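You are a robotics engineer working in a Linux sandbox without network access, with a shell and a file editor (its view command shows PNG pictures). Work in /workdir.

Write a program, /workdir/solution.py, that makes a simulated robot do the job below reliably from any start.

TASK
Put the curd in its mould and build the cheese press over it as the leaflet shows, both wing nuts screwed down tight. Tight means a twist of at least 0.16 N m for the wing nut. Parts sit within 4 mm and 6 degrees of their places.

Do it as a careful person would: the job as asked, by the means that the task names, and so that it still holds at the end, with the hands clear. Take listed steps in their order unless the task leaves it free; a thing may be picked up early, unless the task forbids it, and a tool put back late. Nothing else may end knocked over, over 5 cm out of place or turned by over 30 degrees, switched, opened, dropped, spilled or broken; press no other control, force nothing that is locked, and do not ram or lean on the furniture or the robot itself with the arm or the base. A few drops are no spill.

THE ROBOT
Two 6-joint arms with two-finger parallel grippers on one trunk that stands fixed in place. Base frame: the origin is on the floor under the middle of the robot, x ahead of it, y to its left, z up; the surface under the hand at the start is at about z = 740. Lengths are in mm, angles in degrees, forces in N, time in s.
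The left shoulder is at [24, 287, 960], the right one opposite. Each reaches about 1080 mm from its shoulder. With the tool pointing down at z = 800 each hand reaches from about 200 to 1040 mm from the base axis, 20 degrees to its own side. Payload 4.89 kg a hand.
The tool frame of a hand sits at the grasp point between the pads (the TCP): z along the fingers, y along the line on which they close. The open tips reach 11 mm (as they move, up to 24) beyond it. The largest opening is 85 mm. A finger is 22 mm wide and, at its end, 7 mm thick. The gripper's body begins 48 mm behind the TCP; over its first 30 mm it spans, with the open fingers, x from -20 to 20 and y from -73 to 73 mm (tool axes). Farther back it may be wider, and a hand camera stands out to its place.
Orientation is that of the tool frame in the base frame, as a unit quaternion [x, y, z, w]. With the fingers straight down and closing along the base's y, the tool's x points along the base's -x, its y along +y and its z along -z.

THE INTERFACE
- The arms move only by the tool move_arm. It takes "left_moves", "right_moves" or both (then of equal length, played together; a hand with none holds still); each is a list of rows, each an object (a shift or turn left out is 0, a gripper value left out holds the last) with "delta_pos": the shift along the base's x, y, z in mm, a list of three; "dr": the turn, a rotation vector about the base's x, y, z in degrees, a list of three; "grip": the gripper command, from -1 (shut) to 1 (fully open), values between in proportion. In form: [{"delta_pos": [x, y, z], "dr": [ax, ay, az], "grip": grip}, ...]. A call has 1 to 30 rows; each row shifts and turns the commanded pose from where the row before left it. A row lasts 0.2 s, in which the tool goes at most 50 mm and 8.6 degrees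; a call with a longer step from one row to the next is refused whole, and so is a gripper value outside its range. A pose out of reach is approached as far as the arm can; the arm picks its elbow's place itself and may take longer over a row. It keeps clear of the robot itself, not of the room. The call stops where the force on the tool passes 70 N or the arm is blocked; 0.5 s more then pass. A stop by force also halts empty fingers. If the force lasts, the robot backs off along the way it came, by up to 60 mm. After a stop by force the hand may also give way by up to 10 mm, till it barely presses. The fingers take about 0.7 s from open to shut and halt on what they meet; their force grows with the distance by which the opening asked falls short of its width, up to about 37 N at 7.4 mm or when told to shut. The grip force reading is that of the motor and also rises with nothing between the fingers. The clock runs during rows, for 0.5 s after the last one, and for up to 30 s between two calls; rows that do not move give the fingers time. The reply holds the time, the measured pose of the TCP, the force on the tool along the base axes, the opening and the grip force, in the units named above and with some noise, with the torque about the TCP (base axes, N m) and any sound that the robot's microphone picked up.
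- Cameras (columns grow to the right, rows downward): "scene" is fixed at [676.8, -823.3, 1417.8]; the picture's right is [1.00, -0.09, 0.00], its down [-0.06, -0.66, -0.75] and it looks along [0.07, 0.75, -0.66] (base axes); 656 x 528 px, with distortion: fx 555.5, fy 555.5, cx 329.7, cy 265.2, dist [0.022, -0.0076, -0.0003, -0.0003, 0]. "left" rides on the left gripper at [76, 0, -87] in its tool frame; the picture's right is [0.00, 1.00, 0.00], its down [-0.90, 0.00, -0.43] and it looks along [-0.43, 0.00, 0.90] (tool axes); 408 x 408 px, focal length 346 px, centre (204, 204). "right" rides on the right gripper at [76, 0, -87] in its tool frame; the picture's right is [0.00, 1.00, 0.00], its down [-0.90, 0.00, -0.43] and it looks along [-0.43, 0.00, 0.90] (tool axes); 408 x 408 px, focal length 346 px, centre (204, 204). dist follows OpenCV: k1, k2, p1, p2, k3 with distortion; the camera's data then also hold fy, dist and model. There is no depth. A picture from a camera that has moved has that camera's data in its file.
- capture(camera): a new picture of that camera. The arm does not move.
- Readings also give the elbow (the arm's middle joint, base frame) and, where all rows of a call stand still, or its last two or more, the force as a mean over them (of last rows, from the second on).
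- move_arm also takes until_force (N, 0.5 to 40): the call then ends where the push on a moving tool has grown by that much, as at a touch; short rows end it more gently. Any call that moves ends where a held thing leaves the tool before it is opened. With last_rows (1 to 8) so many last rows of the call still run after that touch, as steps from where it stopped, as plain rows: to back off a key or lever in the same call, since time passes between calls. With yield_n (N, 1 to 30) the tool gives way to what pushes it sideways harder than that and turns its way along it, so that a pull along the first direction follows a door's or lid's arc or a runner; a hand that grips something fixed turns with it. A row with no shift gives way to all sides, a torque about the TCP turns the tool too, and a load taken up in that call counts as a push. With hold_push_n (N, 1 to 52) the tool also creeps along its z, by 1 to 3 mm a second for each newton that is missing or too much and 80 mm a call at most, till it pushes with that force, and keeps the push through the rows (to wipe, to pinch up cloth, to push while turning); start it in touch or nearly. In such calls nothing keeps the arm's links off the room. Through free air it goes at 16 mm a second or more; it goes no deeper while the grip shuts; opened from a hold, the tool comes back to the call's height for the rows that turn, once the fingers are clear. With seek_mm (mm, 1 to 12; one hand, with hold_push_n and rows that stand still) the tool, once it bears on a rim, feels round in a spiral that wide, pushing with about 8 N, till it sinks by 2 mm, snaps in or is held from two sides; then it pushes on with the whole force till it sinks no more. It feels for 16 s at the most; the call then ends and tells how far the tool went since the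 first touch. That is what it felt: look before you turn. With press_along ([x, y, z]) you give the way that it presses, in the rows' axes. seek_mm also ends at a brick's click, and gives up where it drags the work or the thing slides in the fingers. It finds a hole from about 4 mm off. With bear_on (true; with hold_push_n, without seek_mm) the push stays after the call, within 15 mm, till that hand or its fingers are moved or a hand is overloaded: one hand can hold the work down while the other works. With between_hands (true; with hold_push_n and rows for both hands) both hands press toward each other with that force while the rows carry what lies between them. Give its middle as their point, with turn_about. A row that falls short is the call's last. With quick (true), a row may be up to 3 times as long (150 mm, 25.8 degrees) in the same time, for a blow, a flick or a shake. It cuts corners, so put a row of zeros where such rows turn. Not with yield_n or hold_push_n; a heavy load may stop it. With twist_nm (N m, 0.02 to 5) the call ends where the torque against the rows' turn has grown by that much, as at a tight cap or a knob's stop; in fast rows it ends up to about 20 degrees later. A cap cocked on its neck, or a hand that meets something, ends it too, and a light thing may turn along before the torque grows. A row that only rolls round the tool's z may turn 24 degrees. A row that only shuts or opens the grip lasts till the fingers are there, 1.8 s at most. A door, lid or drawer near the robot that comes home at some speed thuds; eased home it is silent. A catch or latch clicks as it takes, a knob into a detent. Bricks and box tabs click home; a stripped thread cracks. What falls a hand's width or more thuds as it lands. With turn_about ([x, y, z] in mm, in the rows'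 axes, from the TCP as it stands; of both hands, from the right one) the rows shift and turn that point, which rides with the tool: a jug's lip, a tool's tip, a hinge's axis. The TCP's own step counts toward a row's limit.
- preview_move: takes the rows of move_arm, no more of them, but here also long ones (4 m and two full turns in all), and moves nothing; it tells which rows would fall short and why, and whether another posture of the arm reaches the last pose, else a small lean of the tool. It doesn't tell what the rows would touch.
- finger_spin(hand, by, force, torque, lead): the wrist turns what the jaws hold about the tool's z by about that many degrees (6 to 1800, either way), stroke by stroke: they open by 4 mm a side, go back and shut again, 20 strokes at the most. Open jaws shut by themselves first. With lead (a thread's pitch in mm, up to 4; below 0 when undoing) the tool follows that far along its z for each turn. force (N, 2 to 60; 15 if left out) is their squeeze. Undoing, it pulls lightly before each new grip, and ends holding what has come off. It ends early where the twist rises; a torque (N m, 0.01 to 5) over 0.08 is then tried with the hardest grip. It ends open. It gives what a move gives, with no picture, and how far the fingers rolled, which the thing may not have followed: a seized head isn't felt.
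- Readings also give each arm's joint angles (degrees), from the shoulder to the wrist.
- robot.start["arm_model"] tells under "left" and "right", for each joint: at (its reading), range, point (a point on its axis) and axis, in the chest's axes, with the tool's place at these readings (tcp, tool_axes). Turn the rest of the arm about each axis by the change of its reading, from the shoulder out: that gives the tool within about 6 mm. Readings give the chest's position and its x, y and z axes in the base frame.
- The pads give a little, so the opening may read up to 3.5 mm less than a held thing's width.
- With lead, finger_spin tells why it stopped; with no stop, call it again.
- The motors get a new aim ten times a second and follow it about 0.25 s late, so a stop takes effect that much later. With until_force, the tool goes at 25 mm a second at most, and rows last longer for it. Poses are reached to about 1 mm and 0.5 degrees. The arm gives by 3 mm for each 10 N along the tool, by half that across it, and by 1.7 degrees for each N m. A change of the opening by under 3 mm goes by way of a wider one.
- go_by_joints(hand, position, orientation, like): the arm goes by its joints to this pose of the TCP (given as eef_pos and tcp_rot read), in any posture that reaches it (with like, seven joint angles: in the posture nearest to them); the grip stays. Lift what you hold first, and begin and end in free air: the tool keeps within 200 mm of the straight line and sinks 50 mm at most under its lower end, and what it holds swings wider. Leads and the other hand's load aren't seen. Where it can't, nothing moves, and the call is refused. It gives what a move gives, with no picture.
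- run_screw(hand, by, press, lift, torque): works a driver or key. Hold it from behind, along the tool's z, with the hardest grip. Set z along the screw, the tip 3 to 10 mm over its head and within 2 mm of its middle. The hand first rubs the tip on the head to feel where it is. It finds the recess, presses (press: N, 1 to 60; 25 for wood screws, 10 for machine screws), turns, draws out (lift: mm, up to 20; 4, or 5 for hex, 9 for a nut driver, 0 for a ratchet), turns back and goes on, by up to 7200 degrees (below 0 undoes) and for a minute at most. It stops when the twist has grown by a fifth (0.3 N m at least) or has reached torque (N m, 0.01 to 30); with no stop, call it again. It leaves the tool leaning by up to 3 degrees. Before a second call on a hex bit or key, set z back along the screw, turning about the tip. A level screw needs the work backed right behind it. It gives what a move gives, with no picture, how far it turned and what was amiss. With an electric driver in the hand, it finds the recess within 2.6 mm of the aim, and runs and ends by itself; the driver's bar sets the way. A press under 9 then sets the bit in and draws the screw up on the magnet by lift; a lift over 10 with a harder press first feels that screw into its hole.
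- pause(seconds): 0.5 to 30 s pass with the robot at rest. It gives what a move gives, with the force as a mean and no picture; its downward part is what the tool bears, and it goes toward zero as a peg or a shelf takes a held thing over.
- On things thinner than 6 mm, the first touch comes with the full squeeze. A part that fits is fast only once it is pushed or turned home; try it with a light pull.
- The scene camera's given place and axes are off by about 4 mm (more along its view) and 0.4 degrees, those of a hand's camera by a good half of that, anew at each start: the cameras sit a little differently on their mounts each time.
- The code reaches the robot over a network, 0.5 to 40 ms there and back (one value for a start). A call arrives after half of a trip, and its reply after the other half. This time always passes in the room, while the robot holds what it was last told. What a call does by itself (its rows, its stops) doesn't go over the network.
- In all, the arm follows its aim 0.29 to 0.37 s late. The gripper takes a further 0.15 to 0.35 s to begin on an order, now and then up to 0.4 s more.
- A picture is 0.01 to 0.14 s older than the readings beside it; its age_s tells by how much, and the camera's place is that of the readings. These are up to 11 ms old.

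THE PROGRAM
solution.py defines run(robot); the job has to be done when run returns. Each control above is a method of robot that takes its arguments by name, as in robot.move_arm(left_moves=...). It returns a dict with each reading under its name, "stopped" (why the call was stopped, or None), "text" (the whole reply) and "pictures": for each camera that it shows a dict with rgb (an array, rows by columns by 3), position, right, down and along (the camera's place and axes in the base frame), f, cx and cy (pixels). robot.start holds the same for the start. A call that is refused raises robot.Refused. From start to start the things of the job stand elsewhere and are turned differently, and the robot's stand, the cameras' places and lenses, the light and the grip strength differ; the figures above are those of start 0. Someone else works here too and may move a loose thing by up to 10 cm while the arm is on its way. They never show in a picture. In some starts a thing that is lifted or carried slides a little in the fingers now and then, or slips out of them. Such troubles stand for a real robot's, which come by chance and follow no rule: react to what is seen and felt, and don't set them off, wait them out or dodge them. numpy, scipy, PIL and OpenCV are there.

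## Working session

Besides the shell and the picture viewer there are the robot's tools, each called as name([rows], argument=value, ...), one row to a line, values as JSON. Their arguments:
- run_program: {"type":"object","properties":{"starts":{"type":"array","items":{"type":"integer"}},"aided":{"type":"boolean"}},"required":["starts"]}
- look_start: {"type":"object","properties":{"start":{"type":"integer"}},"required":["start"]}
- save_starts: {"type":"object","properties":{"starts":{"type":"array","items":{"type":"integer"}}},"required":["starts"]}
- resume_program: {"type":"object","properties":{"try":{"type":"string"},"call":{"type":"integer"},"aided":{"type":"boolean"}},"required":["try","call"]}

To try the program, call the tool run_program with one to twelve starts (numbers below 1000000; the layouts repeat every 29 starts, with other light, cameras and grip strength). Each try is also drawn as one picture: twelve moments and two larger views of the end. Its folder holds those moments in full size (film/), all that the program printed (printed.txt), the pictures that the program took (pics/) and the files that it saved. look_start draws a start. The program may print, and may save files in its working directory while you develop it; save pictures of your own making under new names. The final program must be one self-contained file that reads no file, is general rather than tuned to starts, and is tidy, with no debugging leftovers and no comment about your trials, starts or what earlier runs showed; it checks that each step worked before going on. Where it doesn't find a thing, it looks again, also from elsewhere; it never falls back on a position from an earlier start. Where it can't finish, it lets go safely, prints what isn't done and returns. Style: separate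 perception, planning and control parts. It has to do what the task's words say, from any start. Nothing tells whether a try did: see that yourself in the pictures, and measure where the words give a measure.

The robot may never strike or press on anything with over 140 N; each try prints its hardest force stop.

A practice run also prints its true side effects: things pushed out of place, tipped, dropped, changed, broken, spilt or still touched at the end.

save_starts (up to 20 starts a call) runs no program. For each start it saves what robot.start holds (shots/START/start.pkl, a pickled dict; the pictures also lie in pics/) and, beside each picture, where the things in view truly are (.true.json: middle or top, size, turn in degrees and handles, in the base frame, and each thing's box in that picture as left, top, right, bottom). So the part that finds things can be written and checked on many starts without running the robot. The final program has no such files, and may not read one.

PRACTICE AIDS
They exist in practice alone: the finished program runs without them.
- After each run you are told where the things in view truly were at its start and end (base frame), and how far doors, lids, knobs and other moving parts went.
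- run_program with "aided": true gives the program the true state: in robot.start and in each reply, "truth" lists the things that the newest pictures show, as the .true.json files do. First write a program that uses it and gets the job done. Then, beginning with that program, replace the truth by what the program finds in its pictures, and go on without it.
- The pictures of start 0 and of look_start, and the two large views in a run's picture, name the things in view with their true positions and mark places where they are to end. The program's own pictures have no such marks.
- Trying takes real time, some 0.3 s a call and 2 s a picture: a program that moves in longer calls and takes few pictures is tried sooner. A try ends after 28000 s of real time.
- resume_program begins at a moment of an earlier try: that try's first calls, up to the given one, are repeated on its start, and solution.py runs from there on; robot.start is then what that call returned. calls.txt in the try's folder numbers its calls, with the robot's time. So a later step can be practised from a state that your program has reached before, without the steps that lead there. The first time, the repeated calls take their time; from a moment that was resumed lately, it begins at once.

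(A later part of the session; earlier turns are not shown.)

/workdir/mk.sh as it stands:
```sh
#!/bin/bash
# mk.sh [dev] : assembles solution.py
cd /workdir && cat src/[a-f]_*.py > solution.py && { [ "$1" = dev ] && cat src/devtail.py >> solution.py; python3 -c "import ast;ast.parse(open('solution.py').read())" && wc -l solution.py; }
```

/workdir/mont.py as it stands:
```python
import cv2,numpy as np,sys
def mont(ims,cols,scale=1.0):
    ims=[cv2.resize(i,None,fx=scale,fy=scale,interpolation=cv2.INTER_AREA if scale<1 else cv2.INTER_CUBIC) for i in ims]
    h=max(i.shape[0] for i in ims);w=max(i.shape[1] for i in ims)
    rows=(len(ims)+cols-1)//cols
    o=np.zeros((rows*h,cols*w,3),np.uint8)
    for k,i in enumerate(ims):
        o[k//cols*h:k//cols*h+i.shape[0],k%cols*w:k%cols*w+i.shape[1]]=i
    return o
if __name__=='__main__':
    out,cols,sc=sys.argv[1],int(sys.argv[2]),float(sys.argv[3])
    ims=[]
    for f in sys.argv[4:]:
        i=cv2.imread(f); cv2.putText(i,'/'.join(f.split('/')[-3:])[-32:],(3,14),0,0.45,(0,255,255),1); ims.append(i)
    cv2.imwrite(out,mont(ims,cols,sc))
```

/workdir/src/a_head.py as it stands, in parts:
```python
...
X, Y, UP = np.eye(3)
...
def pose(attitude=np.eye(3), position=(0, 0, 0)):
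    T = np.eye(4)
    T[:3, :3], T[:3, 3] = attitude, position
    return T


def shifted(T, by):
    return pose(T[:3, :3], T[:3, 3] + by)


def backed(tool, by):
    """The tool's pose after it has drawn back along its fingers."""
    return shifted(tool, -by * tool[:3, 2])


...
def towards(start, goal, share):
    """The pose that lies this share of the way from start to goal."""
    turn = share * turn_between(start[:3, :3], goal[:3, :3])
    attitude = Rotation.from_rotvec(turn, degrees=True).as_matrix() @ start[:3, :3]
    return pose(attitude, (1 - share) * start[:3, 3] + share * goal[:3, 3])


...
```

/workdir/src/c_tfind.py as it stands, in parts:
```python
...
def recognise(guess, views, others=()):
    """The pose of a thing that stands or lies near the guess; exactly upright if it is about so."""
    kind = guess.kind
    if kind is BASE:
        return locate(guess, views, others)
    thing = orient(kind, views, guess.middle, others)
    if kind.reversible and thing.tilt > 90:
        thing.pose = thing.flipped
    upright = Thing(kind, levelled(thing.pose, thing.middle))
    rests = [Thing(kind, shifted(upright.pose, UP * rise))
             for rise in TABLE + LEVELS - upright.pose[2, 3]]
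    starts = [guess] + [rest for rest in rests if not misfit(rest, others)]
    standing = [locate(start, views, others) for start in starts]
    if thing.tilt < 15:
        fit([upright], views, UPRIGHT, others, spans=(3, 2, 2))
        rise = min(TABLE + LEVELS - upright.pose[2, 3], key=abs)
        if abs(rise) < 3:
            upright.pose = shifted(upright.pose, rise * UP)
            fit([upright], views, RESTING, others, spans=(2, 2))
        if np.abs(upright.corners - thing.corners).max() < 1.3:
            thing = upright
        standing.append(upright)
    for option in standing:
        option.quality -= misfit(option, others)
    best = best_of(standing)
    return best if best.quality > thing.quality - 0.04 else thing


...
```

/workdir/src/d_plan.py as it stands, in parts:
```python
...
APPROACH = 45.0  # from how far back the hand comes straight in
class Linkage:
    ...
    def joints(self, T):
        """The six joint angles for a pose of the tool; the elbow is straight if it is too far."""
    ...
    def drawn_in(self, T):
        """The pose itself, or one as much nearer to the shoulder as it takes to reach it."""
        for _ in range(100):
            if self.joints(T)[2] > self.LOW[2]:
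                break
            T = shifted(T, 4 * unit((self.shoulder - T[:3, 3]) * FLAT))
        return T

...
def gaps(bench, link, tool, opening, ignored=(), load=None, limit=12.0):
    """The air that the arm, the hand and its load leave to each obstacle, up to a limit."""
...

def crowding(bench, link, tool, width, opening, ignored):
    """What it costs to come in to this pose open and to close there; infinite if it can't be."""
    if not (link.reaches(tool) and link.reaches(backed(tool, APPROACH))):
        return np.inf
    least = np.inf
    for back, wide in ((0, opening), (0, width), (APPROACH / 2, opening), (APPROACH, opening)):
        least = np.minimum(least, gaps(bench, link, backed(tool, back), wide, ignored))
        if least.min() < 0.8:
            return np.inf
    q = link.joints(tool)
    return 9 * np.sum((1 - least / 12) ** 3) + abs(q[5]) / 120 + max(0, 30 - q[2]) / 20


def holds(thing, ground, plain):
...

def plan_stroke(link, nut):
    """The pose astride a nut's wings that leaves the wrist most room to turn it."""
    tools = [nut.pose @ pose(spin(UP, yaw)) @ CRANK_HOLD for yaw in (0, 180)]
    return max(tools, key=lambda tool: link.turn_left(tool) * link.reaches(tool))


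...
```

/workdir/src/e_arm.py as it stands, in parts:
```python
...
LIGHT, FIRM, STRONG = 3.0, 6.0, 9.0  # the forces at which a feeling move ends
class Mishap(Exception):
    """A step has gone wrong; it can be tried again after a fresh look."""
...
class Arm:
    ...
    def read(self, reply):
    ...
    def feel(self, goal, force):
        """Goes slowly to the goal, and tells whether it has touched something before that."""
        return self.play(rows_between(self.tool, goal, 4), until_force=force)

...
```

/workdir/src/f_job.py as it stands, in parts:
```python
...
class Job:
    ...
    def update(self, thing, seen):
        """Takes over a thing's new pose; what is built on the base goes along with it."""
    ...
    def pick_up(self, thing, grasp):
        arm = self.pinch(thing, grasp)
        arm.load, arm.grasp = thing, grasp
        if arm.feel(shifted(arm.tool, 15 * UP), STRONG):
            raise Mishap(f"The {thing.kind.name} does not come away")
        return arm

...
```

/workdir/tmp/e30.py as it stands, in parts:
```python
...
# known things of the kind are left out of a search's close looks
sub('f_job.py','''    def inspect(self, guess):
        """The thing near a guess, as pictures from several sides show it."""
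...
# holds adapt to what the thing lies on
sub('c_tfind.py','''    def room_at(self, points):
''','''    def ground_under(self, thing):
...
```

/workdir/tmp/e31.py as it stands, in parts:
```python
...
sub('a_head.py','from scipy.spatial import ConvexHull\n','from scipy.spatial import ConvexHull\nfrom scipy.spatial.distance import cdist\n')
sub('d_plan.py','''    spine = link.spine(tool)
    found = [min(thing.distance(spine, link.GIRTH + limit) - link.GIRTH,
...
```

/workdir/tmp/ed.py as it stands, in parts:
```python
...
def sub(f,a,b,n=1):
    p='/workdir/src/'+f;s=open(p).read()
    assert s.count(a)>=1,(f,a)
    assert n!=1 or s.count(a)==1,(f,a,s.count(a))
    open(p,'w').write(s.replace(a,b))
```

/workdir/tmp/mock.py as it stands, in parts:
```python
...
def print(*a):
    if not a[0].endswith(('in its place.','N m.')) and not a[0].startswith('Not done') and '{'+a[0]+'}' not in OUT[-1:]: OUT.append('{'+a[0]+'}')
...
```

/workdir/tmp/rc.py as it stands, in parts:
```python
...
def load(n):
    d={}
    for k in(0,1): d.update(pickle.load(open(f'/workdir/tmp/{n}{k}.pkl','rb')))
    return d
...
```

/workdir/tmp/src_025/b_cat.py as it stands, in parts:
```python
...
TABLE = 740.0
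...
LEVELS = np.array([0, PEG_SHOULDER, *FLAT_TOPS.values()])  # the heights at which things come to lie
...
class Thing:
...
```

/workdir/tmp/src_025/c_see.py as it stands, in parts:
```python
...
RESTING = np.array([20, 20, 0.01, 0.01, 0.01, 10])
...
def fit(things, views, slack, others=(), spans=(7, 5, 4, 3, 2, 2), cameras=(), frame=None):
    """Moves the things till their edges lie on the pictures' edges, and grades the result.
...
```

```bash
cd /workdir/tmp && cat > e32.py <<'E'
from ed import sub
sub('d_plan.py','''def crowding(bench, link, tool, width, opening, ignored):
''','''def is_open_above(bench, link, tool, opening, ignored):
    """Whether the hand can rise straight up from this pose."""
    return all(gaps(bench, link, shifted(tool, rise * UP), opening, ignored, limit=1).min() > 0.8
               for rise in range(15, 160, 24))


def crowding(bench, link, tool, width, opening, ignored):
''')
sub('d_plan.py','''        if least.min() < 0.8:
            return np.inf
    q = link.joints(tool)
''','''        if least.min() < 0.8:
            return np.inf
    if not is_open_above(bench, link, backed(tool, APPROACH), opening, ignored):
        return np.inf
    q = link.joints(tool)
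''')
sub('d_plan.py','''def plan_stroke(link, nut):
''','''def plan_lift(bench, thing, grasp, tool):
    """Where to take a thing first: straight up, or out along the fingers from under the press."""
    if is_open_above(bench, grasp.link, tool, grasp.width, [thing]):
        return shifted(tool, 15 * UP)
    return backed(tool, APPROACH)


def plan_stroke(link, nut):
''')
sub('f_job.py','if arm.feel(shifted(arm.tool, 15 * UP), STRONG):\n            raise Mishap(f"The {thing.kind.name} does not come away")','if arm.feel(plan_lift(self.bench, thing, grasp, arm.tool), STRONG):\n            raise Mishap(f"The {thing.kind.name} does not come away")')
E
python3 e32.py; cd ..; export OMP_NUM_THREADS=1 OPENBLAS_NUM_THREADS=1; (python3 tmp/ng.py 208 216 218 | cut -c1-200; python3 tmp/mock.py 10 19 26 13 | cut -c1-330) & python3 - <<'E'
import re
print(open('/workdir/tmp/r1.py').read())
E
wait
```

```text
import sys;A=sys.argv[1:];__name__='x'
exec(open('tmp/rg.py').read())
C={(c[0],c[2][0]):c for c in cases() if c[2]}
def case(run,n):
    _,kind,ns,l=C[run,n];L=[look(run,k) for k in ns];V=[x[0] for x in L];th=L[-1][1];K=KN[kind]
    M=sum(np.eye(3)-np.outer(v.eye[:3,2],v.eye[:3,2]) for v in V);b=sum((np.eye(3)-np.outer(v.eye[:3,2],v.eye[:3,2]))@v.eye[:3,3] for v in V);p=np.linalg.solve(M,b)
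    u=true_thing(V[-1],K,p);o=p-K.solid.middle
    if o[2]<TABLE+7: o[2]=TABLE
    return Thing(K,pose(spin(UP,u['yaw'] if K in(BAR,BASE) else 0),o)),V,th,u
ims=[]
for a in A:
    r,s,n=a.split(':');run=f'{r}_start{s}';g,V,th,u=case(run,int(n));print(a,'guess err',g.middle-u['centre'],'tilt',u['tilt'],end=' -> ')
    for k in range(3):
        t=recognise(g,V,th);print(f'q{t.quality:.2f} m{misfit(t,th):.2f} {t.middle-u["centre"]} t{t.tilt:.0f}',end=' | ')
    print();ims+=[cv2.resize(draw(v,[t],th,3,(t.middle,min(400,max(130,t.kind.solid.radius*4))),mask=False),(330,330)) for v in (V+V)[:3]]
cv2.imwrite('tmp/a.png',mont(ims,6,1))

208 [ 688.56 -253.67  755.92] 90 holds 0 1.4s (np.float64(-1.0), np.float64(34.33880429565343), np.float64(53.33880429565343), array([-0., -0., -1.]), np.float64(75.00000000000063), np.float64(4.14488
216 [795.2   9.7 776.5] 0 holds 360 6.2s (np.float64(-1.0), 25, 44, array([ 0.45,  0.45, -0.77]), np.float64(0.0), np.float64(3.618734462668499))
218 [ 745.1 -177.5  776.5] 0 holds 360 6.6s (np.float64(-1.0), 25, 44, array([-0.43,  0.25, -0.87]), np.float64(0.0), np.float64(4.72175504609811))
10 cpu 40 sim 1313 calls 561 pics 117 panL moulL curdL(t0,l10,w57) >0 curdL follL(t0,l10,w14) >0 follL pushL(t0,l20,w46) >0 pushL barR spriR spriL(t0,l10,w18) >0 spriL barR washR washR >0 washL nutR nutR(t0,l20,w42) >0 nutL OK ['hit bar spring -0 at [798. -86. 856.] d[-3.  2. 35.] w18 loadTrue lean10']
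19 cpu 24 sim 1267 calls 548 pics 111 panL moulL curdL follL pushL barR[g0.8] spriR spriR(t89,l30,w18) >0 spriR nutR(t92,l0,w19) >90 barR washR washR nutL(t118,l0,w23) >118 nutL(t90,l11,w42) >20 nutL nutR(t118,l48,w42) >10 nutR OK []
26 cpu 22 sim 1214 calls 525 pics 105 panL moulL curdL follL pushL spriR(t90,l10,w18) >20 barR spriR spriR >0 spriL barR(t0,l10,w32) >0 barR washR washL nutR nutR >0 nutL[g1.8] OK []
13 cpu 30 sim 1484 calls 630 pics 134 baseL panL moulL curdL follL pushL barR >0 barL spriL(t0,l40,w18) >0 spriL spriR >0 spriL barR >0 barL washR >0 washL washR >0 washL nutR(t0,l10,w16) >0 nutL nutR >0 nutL OK []
```

```bash
cd /workdir/tmp && cat > e33.py <<'E'
from ed import sub
sub('d_plan.py','''    """Whether the hand can rise straight up from this pose."""
    return all(gaps(bench, link, shifted(tool, rise * UP), opening, ignored, limit=1).min() > 0.8
               for rise in range(15, 160, 24))
''','''    """Whether the hand can rise from this pose, as straight up as the arm's reach allows."""
    top = link.drawn_in(shifted(tool, 230 * UP))
    return all(gaps(bench, link, towards(tool, top, share), opening, ignored, limit=1).min() > 0.8
               for share in np.arange(0.07, 0.7, 0.1))
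''')
E
python3 e33.py; cd ..; export OMP_NUM_THREADS=1 OPENBLAS_NUM_THREADS=1; (python3 tmp/ng.py 216 218 | cut -c1-200; python3 tmp/mock.py 10 19 26 13 6 | cut -c1-330) & python3 tmp/mock.py 14 16 17 18 3 | cut -c1-330; wait
```

```text
216 [795.2   9.7 776.5] 0 holds 360 7.0s (np.float64(-1.0), 25, 44, array([ 0.45,  0.45, -0.77]), np.float64(0.0), np.float64(3.618734462668499))
218 [ 745.1 -177.5  776.5] 0 holds 360 7.3s (np.float64(-1.0), 25, 44, array([-0.43,  0.25, -0.87]), np.float64(0.0), np.float64(4.72175504609811))
14 cpu 32 sim 1305 calls 561 pics 116 baseL panL moulL curdL follL pushL barR >0 barL >0 barL spriR spriR >0 spriL barL >0 barL washR washL nutL nutR(t0,l20,w42) >0 nutL OK []
16 cpu 26 sim 1269 calls 542 pics 110 panL >0 baseR panL moulL curdL follL pushL barR spriL spriR nutL(t87,l9,w42) >20 barR washR >0 washL washR nutL nutR(t0,l10,w16) >0 nutR OK []
17 cpu 28 sim 1336 calls 568 pics 117 panL moulL curdL follL pushL barR >0 barL spriL spriR >0 spriL nutR(t13,l7,w16) >0 barR >0 barL washL washR >0 washL nutL nutR(t9,l3,w16) >0 nutL OK []
18 cpu 33 sim 1285 calls 549 pics 111 panL moulL curdR follL(t0,l20,w14) >0 follL pushL barR spriR spriL(t0,l50,w18) >0 spriL barR(t0,l20,w32) >0 barR washR washR >0 washL nutR nutL(t118,l38,w42) >20 nutL OK []
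3 cpu 37 sim 1219 calls 529 pics 105 panL moulL curdR follL pushL nutR(t29,l3,w16) >0 barR spriR spriR >0 spriL barR washR washR >0 washL nutR nutR(t0,l20,w42) >0 nutL[g1.7] OK []
10 cpu 47 sim 1314 calls 561 pics 117 panL moulL curdL(t0,l10,w57) >0 curdL follL(t0,l10,w14) >0 follL pushL(t0,l20,w46) >0 pushL barR spriR spriL(t0,l10,w18) >0 spriL barR washR washR >0 washL nutR nutR(t0,l20,w42) >0 nutL OK []
19 cpu 28 sim 1267 calls 548 pics 111 panL moulL curdL follL pushL barR[g0.8] spriR spriR(t89,l30,w18) >0 spriR nutR(t92,l0,w19) >90 barR washR washR nutL(t118,l0,w23) >118 nutL(t90,l11,w42) >20 nutL nutR(t118,l48,w42) >10 nutR OK []
26 cpu 27 sim 1214 calls 525 pics 105 panL moulL curdL follL pushL spriR(t90,l10,w18) >20 barR spriR spriR >0 spriL barR(t0,l10,w32) >0 barR washR washL nutR nutR >0 nutL[g1.8] OK []
13 cpu 36 sim 1484 calls 630 pics 134 baseL panL moulL curdL follL pushL barR >0 barL spriL(t0,l40,w18) >0 spriL spriR >0 spriL barR >0 barL washR >0 washL washR >0 washL nutR(t0,l10,w16) >0 nutL nutR >0 nutL OK []
6 cpu 24 sim 1227 calls 522 pics 104 baseR panL moulL curdR follL pushL barR spriR spriL nutR >0 barR washR washR >0 washL nutR nutR >0 nutL OK []
```

```bash
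cd /workdir && export OMP_NUM_THREADS=1 OPENBLAS_NUM_THREADS=1; grep -n "recognise\|> inspect\|look v" runs/025_start214/log.txt | sed -n '15,40p' | cut -c1-150
```

```text
36:  89.6 c46 > inspect spring
38:  97.2 c49   look v015 [ 597.8 -459.9  817.2] F[ 0.6 -1.  -0.4] M[-0.02, -0.02, -0.01]
40: 103.3 c52   look v016 [ 603.1 -467.   817.4] F[-0.3 -0.8  0.6] M[0.01, 0.01, -0.01]
42: 109.5 c55   look v017 [ 594.7 -467.7  818. ] F[-0.3  0.3  0.1] M[-0.03, 0.05, 0.05]
43: 109.5 c55   recognise 1.5s spring q0.84 [ 568.3 -445.7  754. ] z740.0 tilt0.0 yaw-46.6 | err[0.3 0.3 0. ] foot740.0 tilt0 yaw164.0
45: 109.5 c55 > inspect spring
48: 125.6 c59   look v018 [ 599.9 -463.3  815.6] F[-0.3  0.7 -0.7] M[0.07, -0.01, 0.02]
50: 131.3 c62   look v019 [ 602.7 -466.4  817.5] F[-0.2  0.4  0.2] M[0.0, 0.01, 0.02]
52: 137.5 c65   look v020 [ 594.5 -468.   817.6] F[-0.6 -0.2 -1. ] M[-0.02, -0.02, 0.0]
53: 137.5 c65   recognise 1.5s spring q0.83 [ 568.1 -445.7  754. ] z740.0 tilt0.0 yaw77.8 | err[0.1 0.3 0. ] foot740.0 tilt0 yaw164.0
57: 149.1 c69   look v021 [ 546.4  169.7 1070.2] F[-0.3  1.1 -0.2] M[0.0, -0.02, -0.02]
59: 153.4 c72   look v022 [ 789.8  169.7 1070.2] F[ 1.1 -0.8  0. ] M[0.02, 0.02, 0.01]
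61: 157.9 c75   look v023 [ 789.5  449.5 1070.6] F[0.2 0.2 0.5] M[0.02, 0.01, -0.02]
63: 162.3 c78   look v024 [ 544.3  450.8 1068.9] F[-0.3 -0.3  0.2] M[-0.01, -0.02, -0.03]
66: 169.7 c82   look v025 [ 544.9 -128.7 1069.3] F[-0.2  0.2  1. ] M[0.01, 0.01, 0.0]
68: 174.1 c85   look v026 [ 789.2 -131.  1071.3] F[ 0.  -0.3 -0.5] M[-0.03, -0.02, 0.01]
70: 178.6 c88   look v027 [ 791.  -409.3 1069. ] F[-0.2  0.3  1.1] M[0.02, 0.02, 0.0]
72: 183.0 c91   look v028 [ 545.5 -408.8 1070.7] F[-0.4 -0.3  0.2] M[-0.03, -0.02, 0.01]
76: 190.2 c95   look v029 [ 494.6  219.2 1069.4] F[0.9 0.1 0. ] M[0.0, 0.0, 0.0]
78: 194.5 c98   look v030 [ 740.7  220.4 1069.9] F[-0.8  0.1 -0.3] M[-0.01, 0.01, 0.0]
80: 199.1 c101   look v031 [ 739.5  499.  1070.6] F[-0.2 -1.   0.6] M[0.04, 0.0, 0.0]
82: 203.4 c104   look v032 [ 494.   499.5 1069.4] F[0.4 1.  0.4] M[-0.01, -0.01, 0.0]
85: 212.1 c108   look v033 [ 494.1  -79.5 1070. ] F[0.1 0.3 0.7] M[-0.02, -0.02, -0.01]
87: 216.4 c111   look v034 [ 739.5  -81.3 1070.7] F[-0.1 -0.4 -0.2] M[-0.01, 0.02, 0.02]
89: 221.0 c114   look v035 [ 739.9 -359.7 1068. ] F[1.3 0.9 0.8] M[0.0, 0.0, 0.0]
91: 225.3 c117   look v036 [ 495.4 -359.6 1071.4] F[0.  0.1 0.8] M[0.03, 0.03, -0.02]
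```

```bash
cd /workdir && export OMP_NUM_THREADS=1 OPENBLAS_NUM_THREADS=1; (timeout 570 python3 tmp/rg.py msk 0 2 spring & timeout 570 python3 tmp/rg.py msk 1 2 spring; wait); python3 tmp/rc.py new msk
```

```text
new real 446 bad 21 q<.58 2 needless tilt 20 false 106 q>.45 30 q>.58 13 time 2.2
msk real 184 bad 18 q<.58 0 needless tilt 7 false 21 q>.45 10 q>.58 9 time 1.3
018 11 15 spring T0 z740 q0.81 e41.4 t0.0 | q0.81 e41.4 t0.0
018 19 63 spring FALSE q0.78 t0 | q0.78 t0
018 21 15 spring T0 z750 q0.85 e3.2 t0.0 | q0.85 e3.2 t0.0
018 21 18 spring T0 z740 q0.58 e0.2 t0.0 | q0.82 e3.1 t0.0
019 22 15 spring FALSE q0.54 t0 | q0.55 t0
021 106 15 spring T90 z737 q0.69 e2.1 t80.3 | q0.74 e1.1 t89.5
021 111 15 spring T0 z740 q0.84 e2.5 t0.3 | q0.84 e2.5 t0.2
021 111 18 spring T0 z740 q0.81 e2.6 t1.2 | q0.82 e2.7 t1.1
021 111 58 spring T0 z740 q0.77 e3.1 t0.0 | q0.78 e3.1 t0.0
021 92 15 spring FALSE q0.80 t0 | q0.80 t0
021 92 18 spring T0 z740 q0.83 e2.8 t0.2 | q0.84 e2.7 t0.3
021 92 21 spring FALSE q0.79 t0 | q0.79 t0
024 100 90 spring FALSE q0.59 t0 | q0.59 t0
024 106 58 spring FALSE q0.80 t0 | q0.80 t0
024 200 15 spring FALSE q0.79 t0 | q0.79 t0
024 200 21 spring FALSE q0.82 t0 | q0.80 t0
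024 200 137 spring FALSE q0.83 t0 | q0.83 t0
024 200 155 spring FALSE q0.85 t0 | q0.85 t0
024 91 18 spring T0 z740 q0.79 e3.0 t0.0 | q0.80 e3.1 t0.0
025 208 18 spring T0 z740 q0.82 e2.6 t0.8
025 208 126 spring T0 z740 q0.82 e2.7 t0.1
025 208 134 spring T0 z740 q0.82 e3.0 t0.4
025 211 115 spring T0 z740 q0.79 e2.8 t0.4
025 211 121 spring T0 z740 q0.82 e2.6 t0.9
025 211 127 spring T0 z740 q0.83 e2.8 t0.5
025 211 133 spring T0 z740 q0.82 e2.9 t0.5
025 214 15 spring T0 z740 q0.84 e41.6 t0.0
025 216 18 spring T0 z740 q0.73 e2.9 t3.3
025 216 141 spring T0 z740 q0.80 e2.9 t0.3
```

```bash
cd /workdir && export OMP_NUM_THREADS=1 OPENBLAS_NUM_THREADS=1; python3 tmp/r1.py 025:208:18 025:211:127 021:111:58 024:91:18 | cut -c1-220
```

```text
025:208:18 guess err [-7.55 -0.83  0.  ] tilt 0 -> q0.82 m0.00 [ 0.02 -0.17 -2.61] t1 | q0.82 m0.00 [ 0.03 -0.16 -2.58] t1 | q0.81 m0.00 [ 0.04 -0.19 -2.57] t1 | 
025:211:127 guess err [ 0.96 -0.44  0.  ] tilt 0 -> q0.83 m0.00 [ 0.22  0.22 -2.72] t0 | q0.83 m0.00 [ 0.2   0.2  -2.67] t0 | q0.83 m0.00 [ 0.18  0.19 -2.78] t1 | 
021:111:58 guess err [1.11 0.33 0.  ] tilt 0 -> q0.78 m0.01 [-0.15 -0.1  -3.16] t0 | q0.54 m0.00 [ 0.09  0.16 -0.  ] t0 | q0.53 m0.00 [-0.08 -0.04 -0.  ] t0 | 
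024:91:18 guess err [-2.69  1.56  0.  ] tilt 0 -> q0.78 m0.00 [-0.04 -0.22 -3.07] t0 | q0.70 m0.03 [-1.19  1.07 -2.61] t9 | q0.78 m0.00 [-0.04 -0.23 -3.09] t0 | 
```

View /workdir/tmp/a.png

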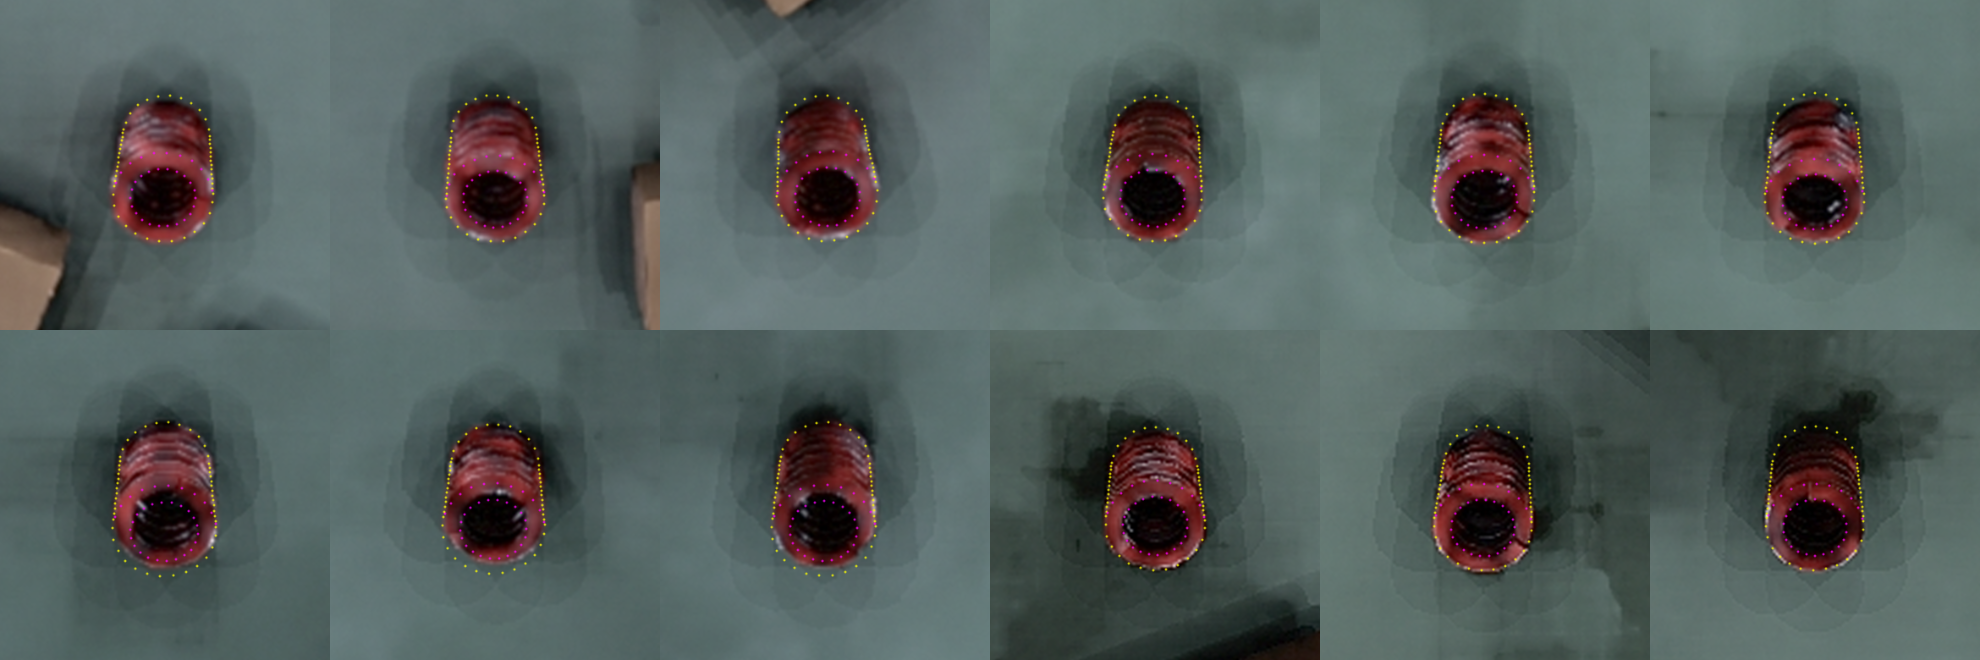

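```bash
cd /workdir && grep -n "recognise.*spring\|> lay_out\|> pinch spring\|## " runs/025_start211/log.txt | cut -c1-170 | sed -n '/spring/p' | head -40; for r in runs/02[45]_*; do echo -n "$(grep -c '> set_down' $r/log.txt) "; done
```

```text
43: 108.8 c55   recognise 1.6s spring q0.76 [ 532.9 -183.   754. ] z740.0 tilt0.0 yaw24.4 | err[-0.1  0.  -0. ] foot740.0 tilt0 yaw-89.0
53: 135.3 c65   recognise 1.5s spring q0.81 [ 782.3 -187.   770. ] z756.0 tilt0.0 yaw-155.1 | err[0.3 0.  0. ] foot756.0 tilt0 yaw56.0
434: 713.4 c374 > lay_out spring
435: 713.4 c374 > pinch spring w18/36 lean0
465: 774.8 c405   recognise 1.7s spring q0.81 [ 560.8 -310.   754. ] z740.0 tilt0.0 yaw104.0 | err[-0.2  0.   0. ] foot740.0 tilt0 yaw55.0
506: 823.6 c434 > pinch spring w18/36 lean0
519: 841.5 c445 ## DROP spring at row 5/23
521: 845.8 c446 ## The spring has slipped from the fingers.
538: 878.8 c467   recognise 1.6s spring q0.80 [ 571.3 -210.2  754. ] z740.0 tilt0.0 yaw109.0 | err[ 0.3 -0.2 -0. ] foot740.0 tilt0 yaw85.0
541: 878.8 c467 > pinch spring w18/36 lean0
577: 932.3 c498 ## The spring is in its place.
580: 932.3 c498 > pinch spring w18/36 lean0
595: 952.5 c511 ## DROP spring at row 3/23
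597: 956.4 c512 ## The spring has slipped from the fingers.
614: 989.7 c533   recognise 1.4s spring q0.66 [ 562.7 -197.1  748.5] z747.6 tilt86.2 yaw103.8 | err[-0.3 -0.1  0.5] foot737.0 tilt90 yaw97.0
617: 989.7 c533 > lay_out spring
618: 989.7 c533 > pinch spring w18/36 lean44
649:1057.2 c565   recognise 1.9s spring q0.80 [560.4 213.1 751.3] z737.3 tilt0.7 yaw-93.1 | err[-0.6  0.1 -2.7] foot740.0 tilt0 yaw74.0
652:1057.2 c565 > lay_out spring
653:1057.2 c565 > pinch spring w18/36 lean1
682:1112.6 c595   recognise 1.8s spring q0.82 [572.8 250.9 751.1] z737.1 tilt0.9 yaw16.5 | err[-0.2 -0.1 -2.9] foot740.0 tilt0 yaw73.0
685:1112.6 c595 > lay_out spring
686:1112.6 c595 > pinch spring w18/36 lean1
711:1163.1 c621   recognise 1.8s spring q0.82 [588.2 290.2 751.2] z737.2 tilt0.5 yaw121.0 | err[ 0.2  0.2 -2.8] foot740.0 tilt0 yaw69.0
714:1163.1 c621 > lay_out spring
715:1163.1 c621 > pinch spring w18/36 lean1
746:1221.9 c653   recognise 1.9s spring q0.82 [625.8 282.4 751.2] z737.2 tilt0.4 yaw80.0 | err[-0.2  0.4 -2.8] foot740.0 tilt0 yaw69.0
749:1221.9 c653 > pinch spring w18/36 lean0
782:1262.8 c680 ## The spring is in its place.
10 6 6 10 3 4 2 0 4 5 4 2 2 6 0 2 11 2 3 0 4 8 9 4 
```

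```bash
cd /workdir && cat runs/0[12][0-9]_*/log.txt | grep "| err" | sed -E 's/.*(refit|refit_held|recognise|map) ([0-9.]+s )?([a-z ]+) q.*foot[0-9.]+ tilt([0-9]+).*/\3 \4/' | awk '$NF>150' | sort | uniq -c | sort -k2 | head -20; cat > tmp/sp.py <<'E'
exec(open('dev.py').read())
D={}
for k in(0,1): D.update(pickle.load(open(f'tmp/msk{k}.pkl','rb')))
R=[(k,r) for k,r in sorted(D.items()) if r['real'] and r['u']['tilt']<2]
print(np.histogram([r['mid'][2]-r['u']['centre'][2] for k,r in R],bins=[-5,-2,-1,1,2,5]))
print([ (k[0][:3]+':'+k[0][9:],k[1],r['u']['size'] if 'size' in r['u'] else None) for k,r in R if r['mid'][2]-r['u']['centre'][2]<-2]);print(R[0][1]['u'])
E
python3 tmp/sp.py
```

```text
      1  224.2 c111   relocate 2.2s base q0.82 [813.7  94.2 850. ] z740.0 tilt0.0 yaw96.8 | err[-0.3  0.2  0. ] foot740.0 tilt0 yaw97.0
      1  224.2 c112   relocate 2.1s base q0.75 [797.9 -47.7 850. ] z740.0 tilt0.0 yaw52.5 | err[-0.1  0.3  0. ] foot740.0 tilt0 yaw-127.0
      1  227.3 c114   relocate 2.8s base q0.86 [814.1  99.  852.5] z740.0 tilt0.0 yaw96.8 | err[0.1 0.  2.5] foot740.0 tilt0 yaw97.0
      1  227.9 c110   relocate 2.1s base q0.81 [738.3  27.1 850. ] z740.0 tilt0.0 yaw162.6 | err[-0.7  0.1  0. ] foot740.0 tilt0 yaw-17.0
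      1  229.5 c107   relocate 3.2s base q0.76 [793.5 107.9 850. ] z740.0 tilt0.0 yaw-1.4 | err[-0.5 -0.1 -0. ] foot740.0 tilt0 yaw179.0
      1  233.4 c113   relocate 2.8s base q0.72 [795.7 -45.6 852.5] z740.0 tilt0.0 yaw50.8 | err[-0.3 -0.6  2.5] foot740.0 tilt0 yaw-129.0
      1  235.8 c112   relocate 3.5s base q0.72 [795.3 114.7 852.5] z740.0 tilt0.0 yaw2.3 | err[-0.7 -0.3  2.5] foot740.0 tilt0 yaw-178.0
      1  236.5 c111   relocate 2.1s base q0.72 [738.9 -33.4 850. ] z740.0 tilt0.0 yaw11.2 | err[-0.1 -0.4  0. ] foot740.0 tilt0 yaw11.0
      1  238.1 c107   relocate 2.8s base q0.84 [812.6 -10.  852.5] z740.0 tilt0.0 yaw14.6 | err[-0.4 -0.   2.5] foot740.0 tilt0 yaw15.0
      1  238.3 c110   relocate 2.7s base q0.77 [811.2 -52.9 852.5] z740.0 tilt0.0 yaw60.9 | err[0.2 0.1 2.5] foot740.0 tilt0 yaw-119.0
      1  238.8 c119   relocate 2.5s base q0.85 [814.  100.5 852.5] z740.0 tilt0.0 yaw96.9 | err[0.  0.5 2.5] foot740.0 tilt0 yaw97.0
      1  239.4 c119   relocate 2.8s base q0.83 [813.9 101.8 852.5] z740.0 tilt0.0 yaw97.0 | err[-0.1 -0.2  2.5] foot740.0 tilt0 yaw97.0
      1  256.1 c131   relocate 2.2s base q0.83 [815.5  97.2 850. ] z740.0 tilt0.0 yaw97.9 | err[-0.5  0.2  0. ] foot740.0 tilt0 yaw98.0
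      1  262.8 c128   relocate 3.2s base q0.77 [788.5 109.3 850. ] z740.0 tilt0.0 yaw-0.8 | err[-0.5 -0.7 -0. ] foot740.0 tilt0 yaw179.0
      1  275.5 c140   relocate 3.1s base q0.75 [784.6 115.8 852.5] z740.0 tilt0.0 yaw2.7 | err[-0.4 -0.2  2.5] foot740.0 tilt0 yaw-177.0
      1  277.4 c141   relocate 2.1s base q0.72 [780.1 -51.2 850. ] z740.0 tilt0.0 yaw40.6 | err[ 0.1 -0.2  0. ] foot740.0 tilt0 yaw-139.0
      1  282.1 c135   relocate 2.0s base q0.77 [768.   69.4 850. ] z740.0 tilt0.0 yaw169.7 | err[0.  0.4 0. ] foot740.0 tilt0 yaw170.0
      1  286.5 c140   relocate 2.4s base q0.81 [759.4  49.  852.5] z740.0 tilt0.0 yaw152.5 | err[-0.6  0.   2.5] foot740.0 tilt0 yaw152.0
      1  287.1 c139   relocate 2.4s base q0.77 [799.8 -39.3 852.5] z740.0 tilt0.0 yaw51.6 | err[-0.2 -0.3  2.5] foot740.0 tilt0 yaw-128.0
      1  289.7 c142   relocate 2.8s base q0.70 [777.  -48.6 852.5] z740.0 tilt0.0 yaw40.0 | err[-0.  -0.6  2.5] foot740.0 tilt0 yaw-140.0
(array([ 17,   0, 148,   0,   0]), array([-5, -2, -1,  1,  2,  5]))
[('018:21', 15, [18.0, 18.0, 28.0]), ('018:21', 18, [18.0, 18.0, 28.0]), ('021:111', 15, [18.0, 18.0, 28.0]), ('021:111', 18, [18.0, 18.0, 28.0]), ('021:111', 58, [18.0, 18.0, 28.0]), ('021:92', 18, [18.0, 18.0, 28.0]), ('021:92', 32, [18.0, 18.0, 28.0]), ('024:91', 18, [18.0, 18.0, 28.0]), ('025:208', 18, [18.0, 18.0, 28.0]), ('025:208', 126, [18.0, 18.0, 28.0]), ('025:208', 134, [18.0, 18.0, 28.0]), ('025:211', 115, [18.0, 18.0, 28.0]), ('025:211', 121, [18.0, 18.0, 28.0]), ('025:211', 127, [18.0, 18.0, 28.0]), ('025:211', 133, [18.0, 18.0, 28.0]), ('025:216', 18, [18.0, 18.0, 28.0]), ('025:216', 141, [18.0, 18.0, 28.0])]
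{'name': 'press spring', 'centre': [895.0, -57.0, 754.0], 'size': [18.0, 18.0, 28.0], 'yaw': -61.0, 'tilt': 0, 'foot_top_z': [740.0, 768.0]}
```

```bash
cd /workdir/tmp && cat > e34.py <<'E'
from ed import sub
sub('c_tfind.py','''        rise = min(TABLE + LEVELS - upright.pose[2, 3], key=abs)
        if abs(rise) < 3:
            upright.pose = shifted(upright.pose, rise * UP)
            fit([upright], views, RESTING, others, spans=(2, 2))
        if np.abs(upright.corners - thing.corners).max() < 1.3:
            thing = upright
        standing.append(upright)
''','''        rise = min(TABLE + LEVELS - upright.pose[2, 3], key=abs)
        landed = Thing(kind, shifted(upright.pose, UP * rise * (abs(rise) < 3)))
        fit([landed], views, RESTING, others, spans=(2, 2))
        thing = next(option for option in (landed, upright, thing)
                     if np.abs(option.corners - thing.corners).max() < 1.3)
        standing.append(landed)
''')
E
python3 e34.py; cd ..; export OMP_NUM_THREADS=1 OPENBLAS_NUM_THREADS=1; (timeout 570 python3 tmp/rg.py msk2 0 2 spring & timeout 570 python3 tmp/rg.py msk2 1 2 spring; wait); python3 tmp/rc.py msk msk2 | grep -v FALSE
```

```text
msk real 184 bad 18 q<.58 0 needless tilt 7 false 21 q>.45 10 q>.58 9 time 1.3
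msk2 real 184 bad 18 q<.58 0 needless tilt 0 false 21 q>.45 10 q>.58 9 time 1.4
018 11 15 spring T0 z740 q0.81 e41.4 t0.0 | q0.81 e41.4 t0.0
018 21 15 spring T0 z750 q0.85 e3.2 t0.0 | q0.85 e3.2 t0.0
018 21 18 spring T0 z740 q0.82 e3.1 t0.0 | q0.82 e3.1 t0.0
021 111 15 spring T0 z740 q0.84 e2.5 t0.2 | q0.84 e2.6 t0.0
021 111 18 spring T0 z740 q0.82 e2.7 t1.1 | q0.81 e2.7 t0.0
021 111 58 spring T0 z740 q0.78 e3.1 t0.0 | q0.78 e3.1 t0.0
021 92 18 spring T0 z740 q0.84 e2.7 t0.3 | q0.83 e2.7 t0.0
024 91 18 spring T0 z740 q0.80 e3.1 t0.0 | q0.79 e3.1 t0.0
025 208 18 spring T0 z740 q0.82 e2.6 t0.8 | q0.81 e2.7 t0.0
025 208 126 spring T0 z740 q0.82 e2.7 t0.1 | q0.83 e2.7 t0.0
025 208 134 spring T0 z740 q0.82 e3.0 t0.4 | q0.82 e3.0 t0.0
025 211 115 spring T0 z740 q0.79 e2.8 t0.4 | q0.79 e2.9 t0.0
025 211 121 spring T0 z740 q0.82 e2.6 t0.9 | q0.82 e2.9 t0.0
025 211 127 spring T0 z740 q0.83 e2.8 t0.5 | q0.83 e2.8 t0.0
025 211 133 spring T0 z740 q0.82 e2.9 t0.5 | q0.82 e2.9 t0.0
025 214 15 spring T0 z740 q0.84 e41.6 t0.0 | q0.84 e41.6 t0.0
025 216 18 spring T0 z740 q0.73 e2.9 t3.3 | q0.71 e2.9 t0.0
025 216 141 spring T0 z740 q0.80 e2.9 t0.3 | q0.80 e3.0 t0.0
```

```bash
cd /workdir && ./mk.sh dev && rm -rf tmp/src_026 && cp -r src tmp/src_026 && export OMP_NUM_THREADS=1 OPENBLAS_NUM_THREADS=1 && (nohup nice -n 19 sh -c 'python3 tmp/rg.py all 0 2; python3 tmp/rg.py all 1 2' > tmp/rg.out 2>&1 &)
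```

```text
2191 solution.py
```

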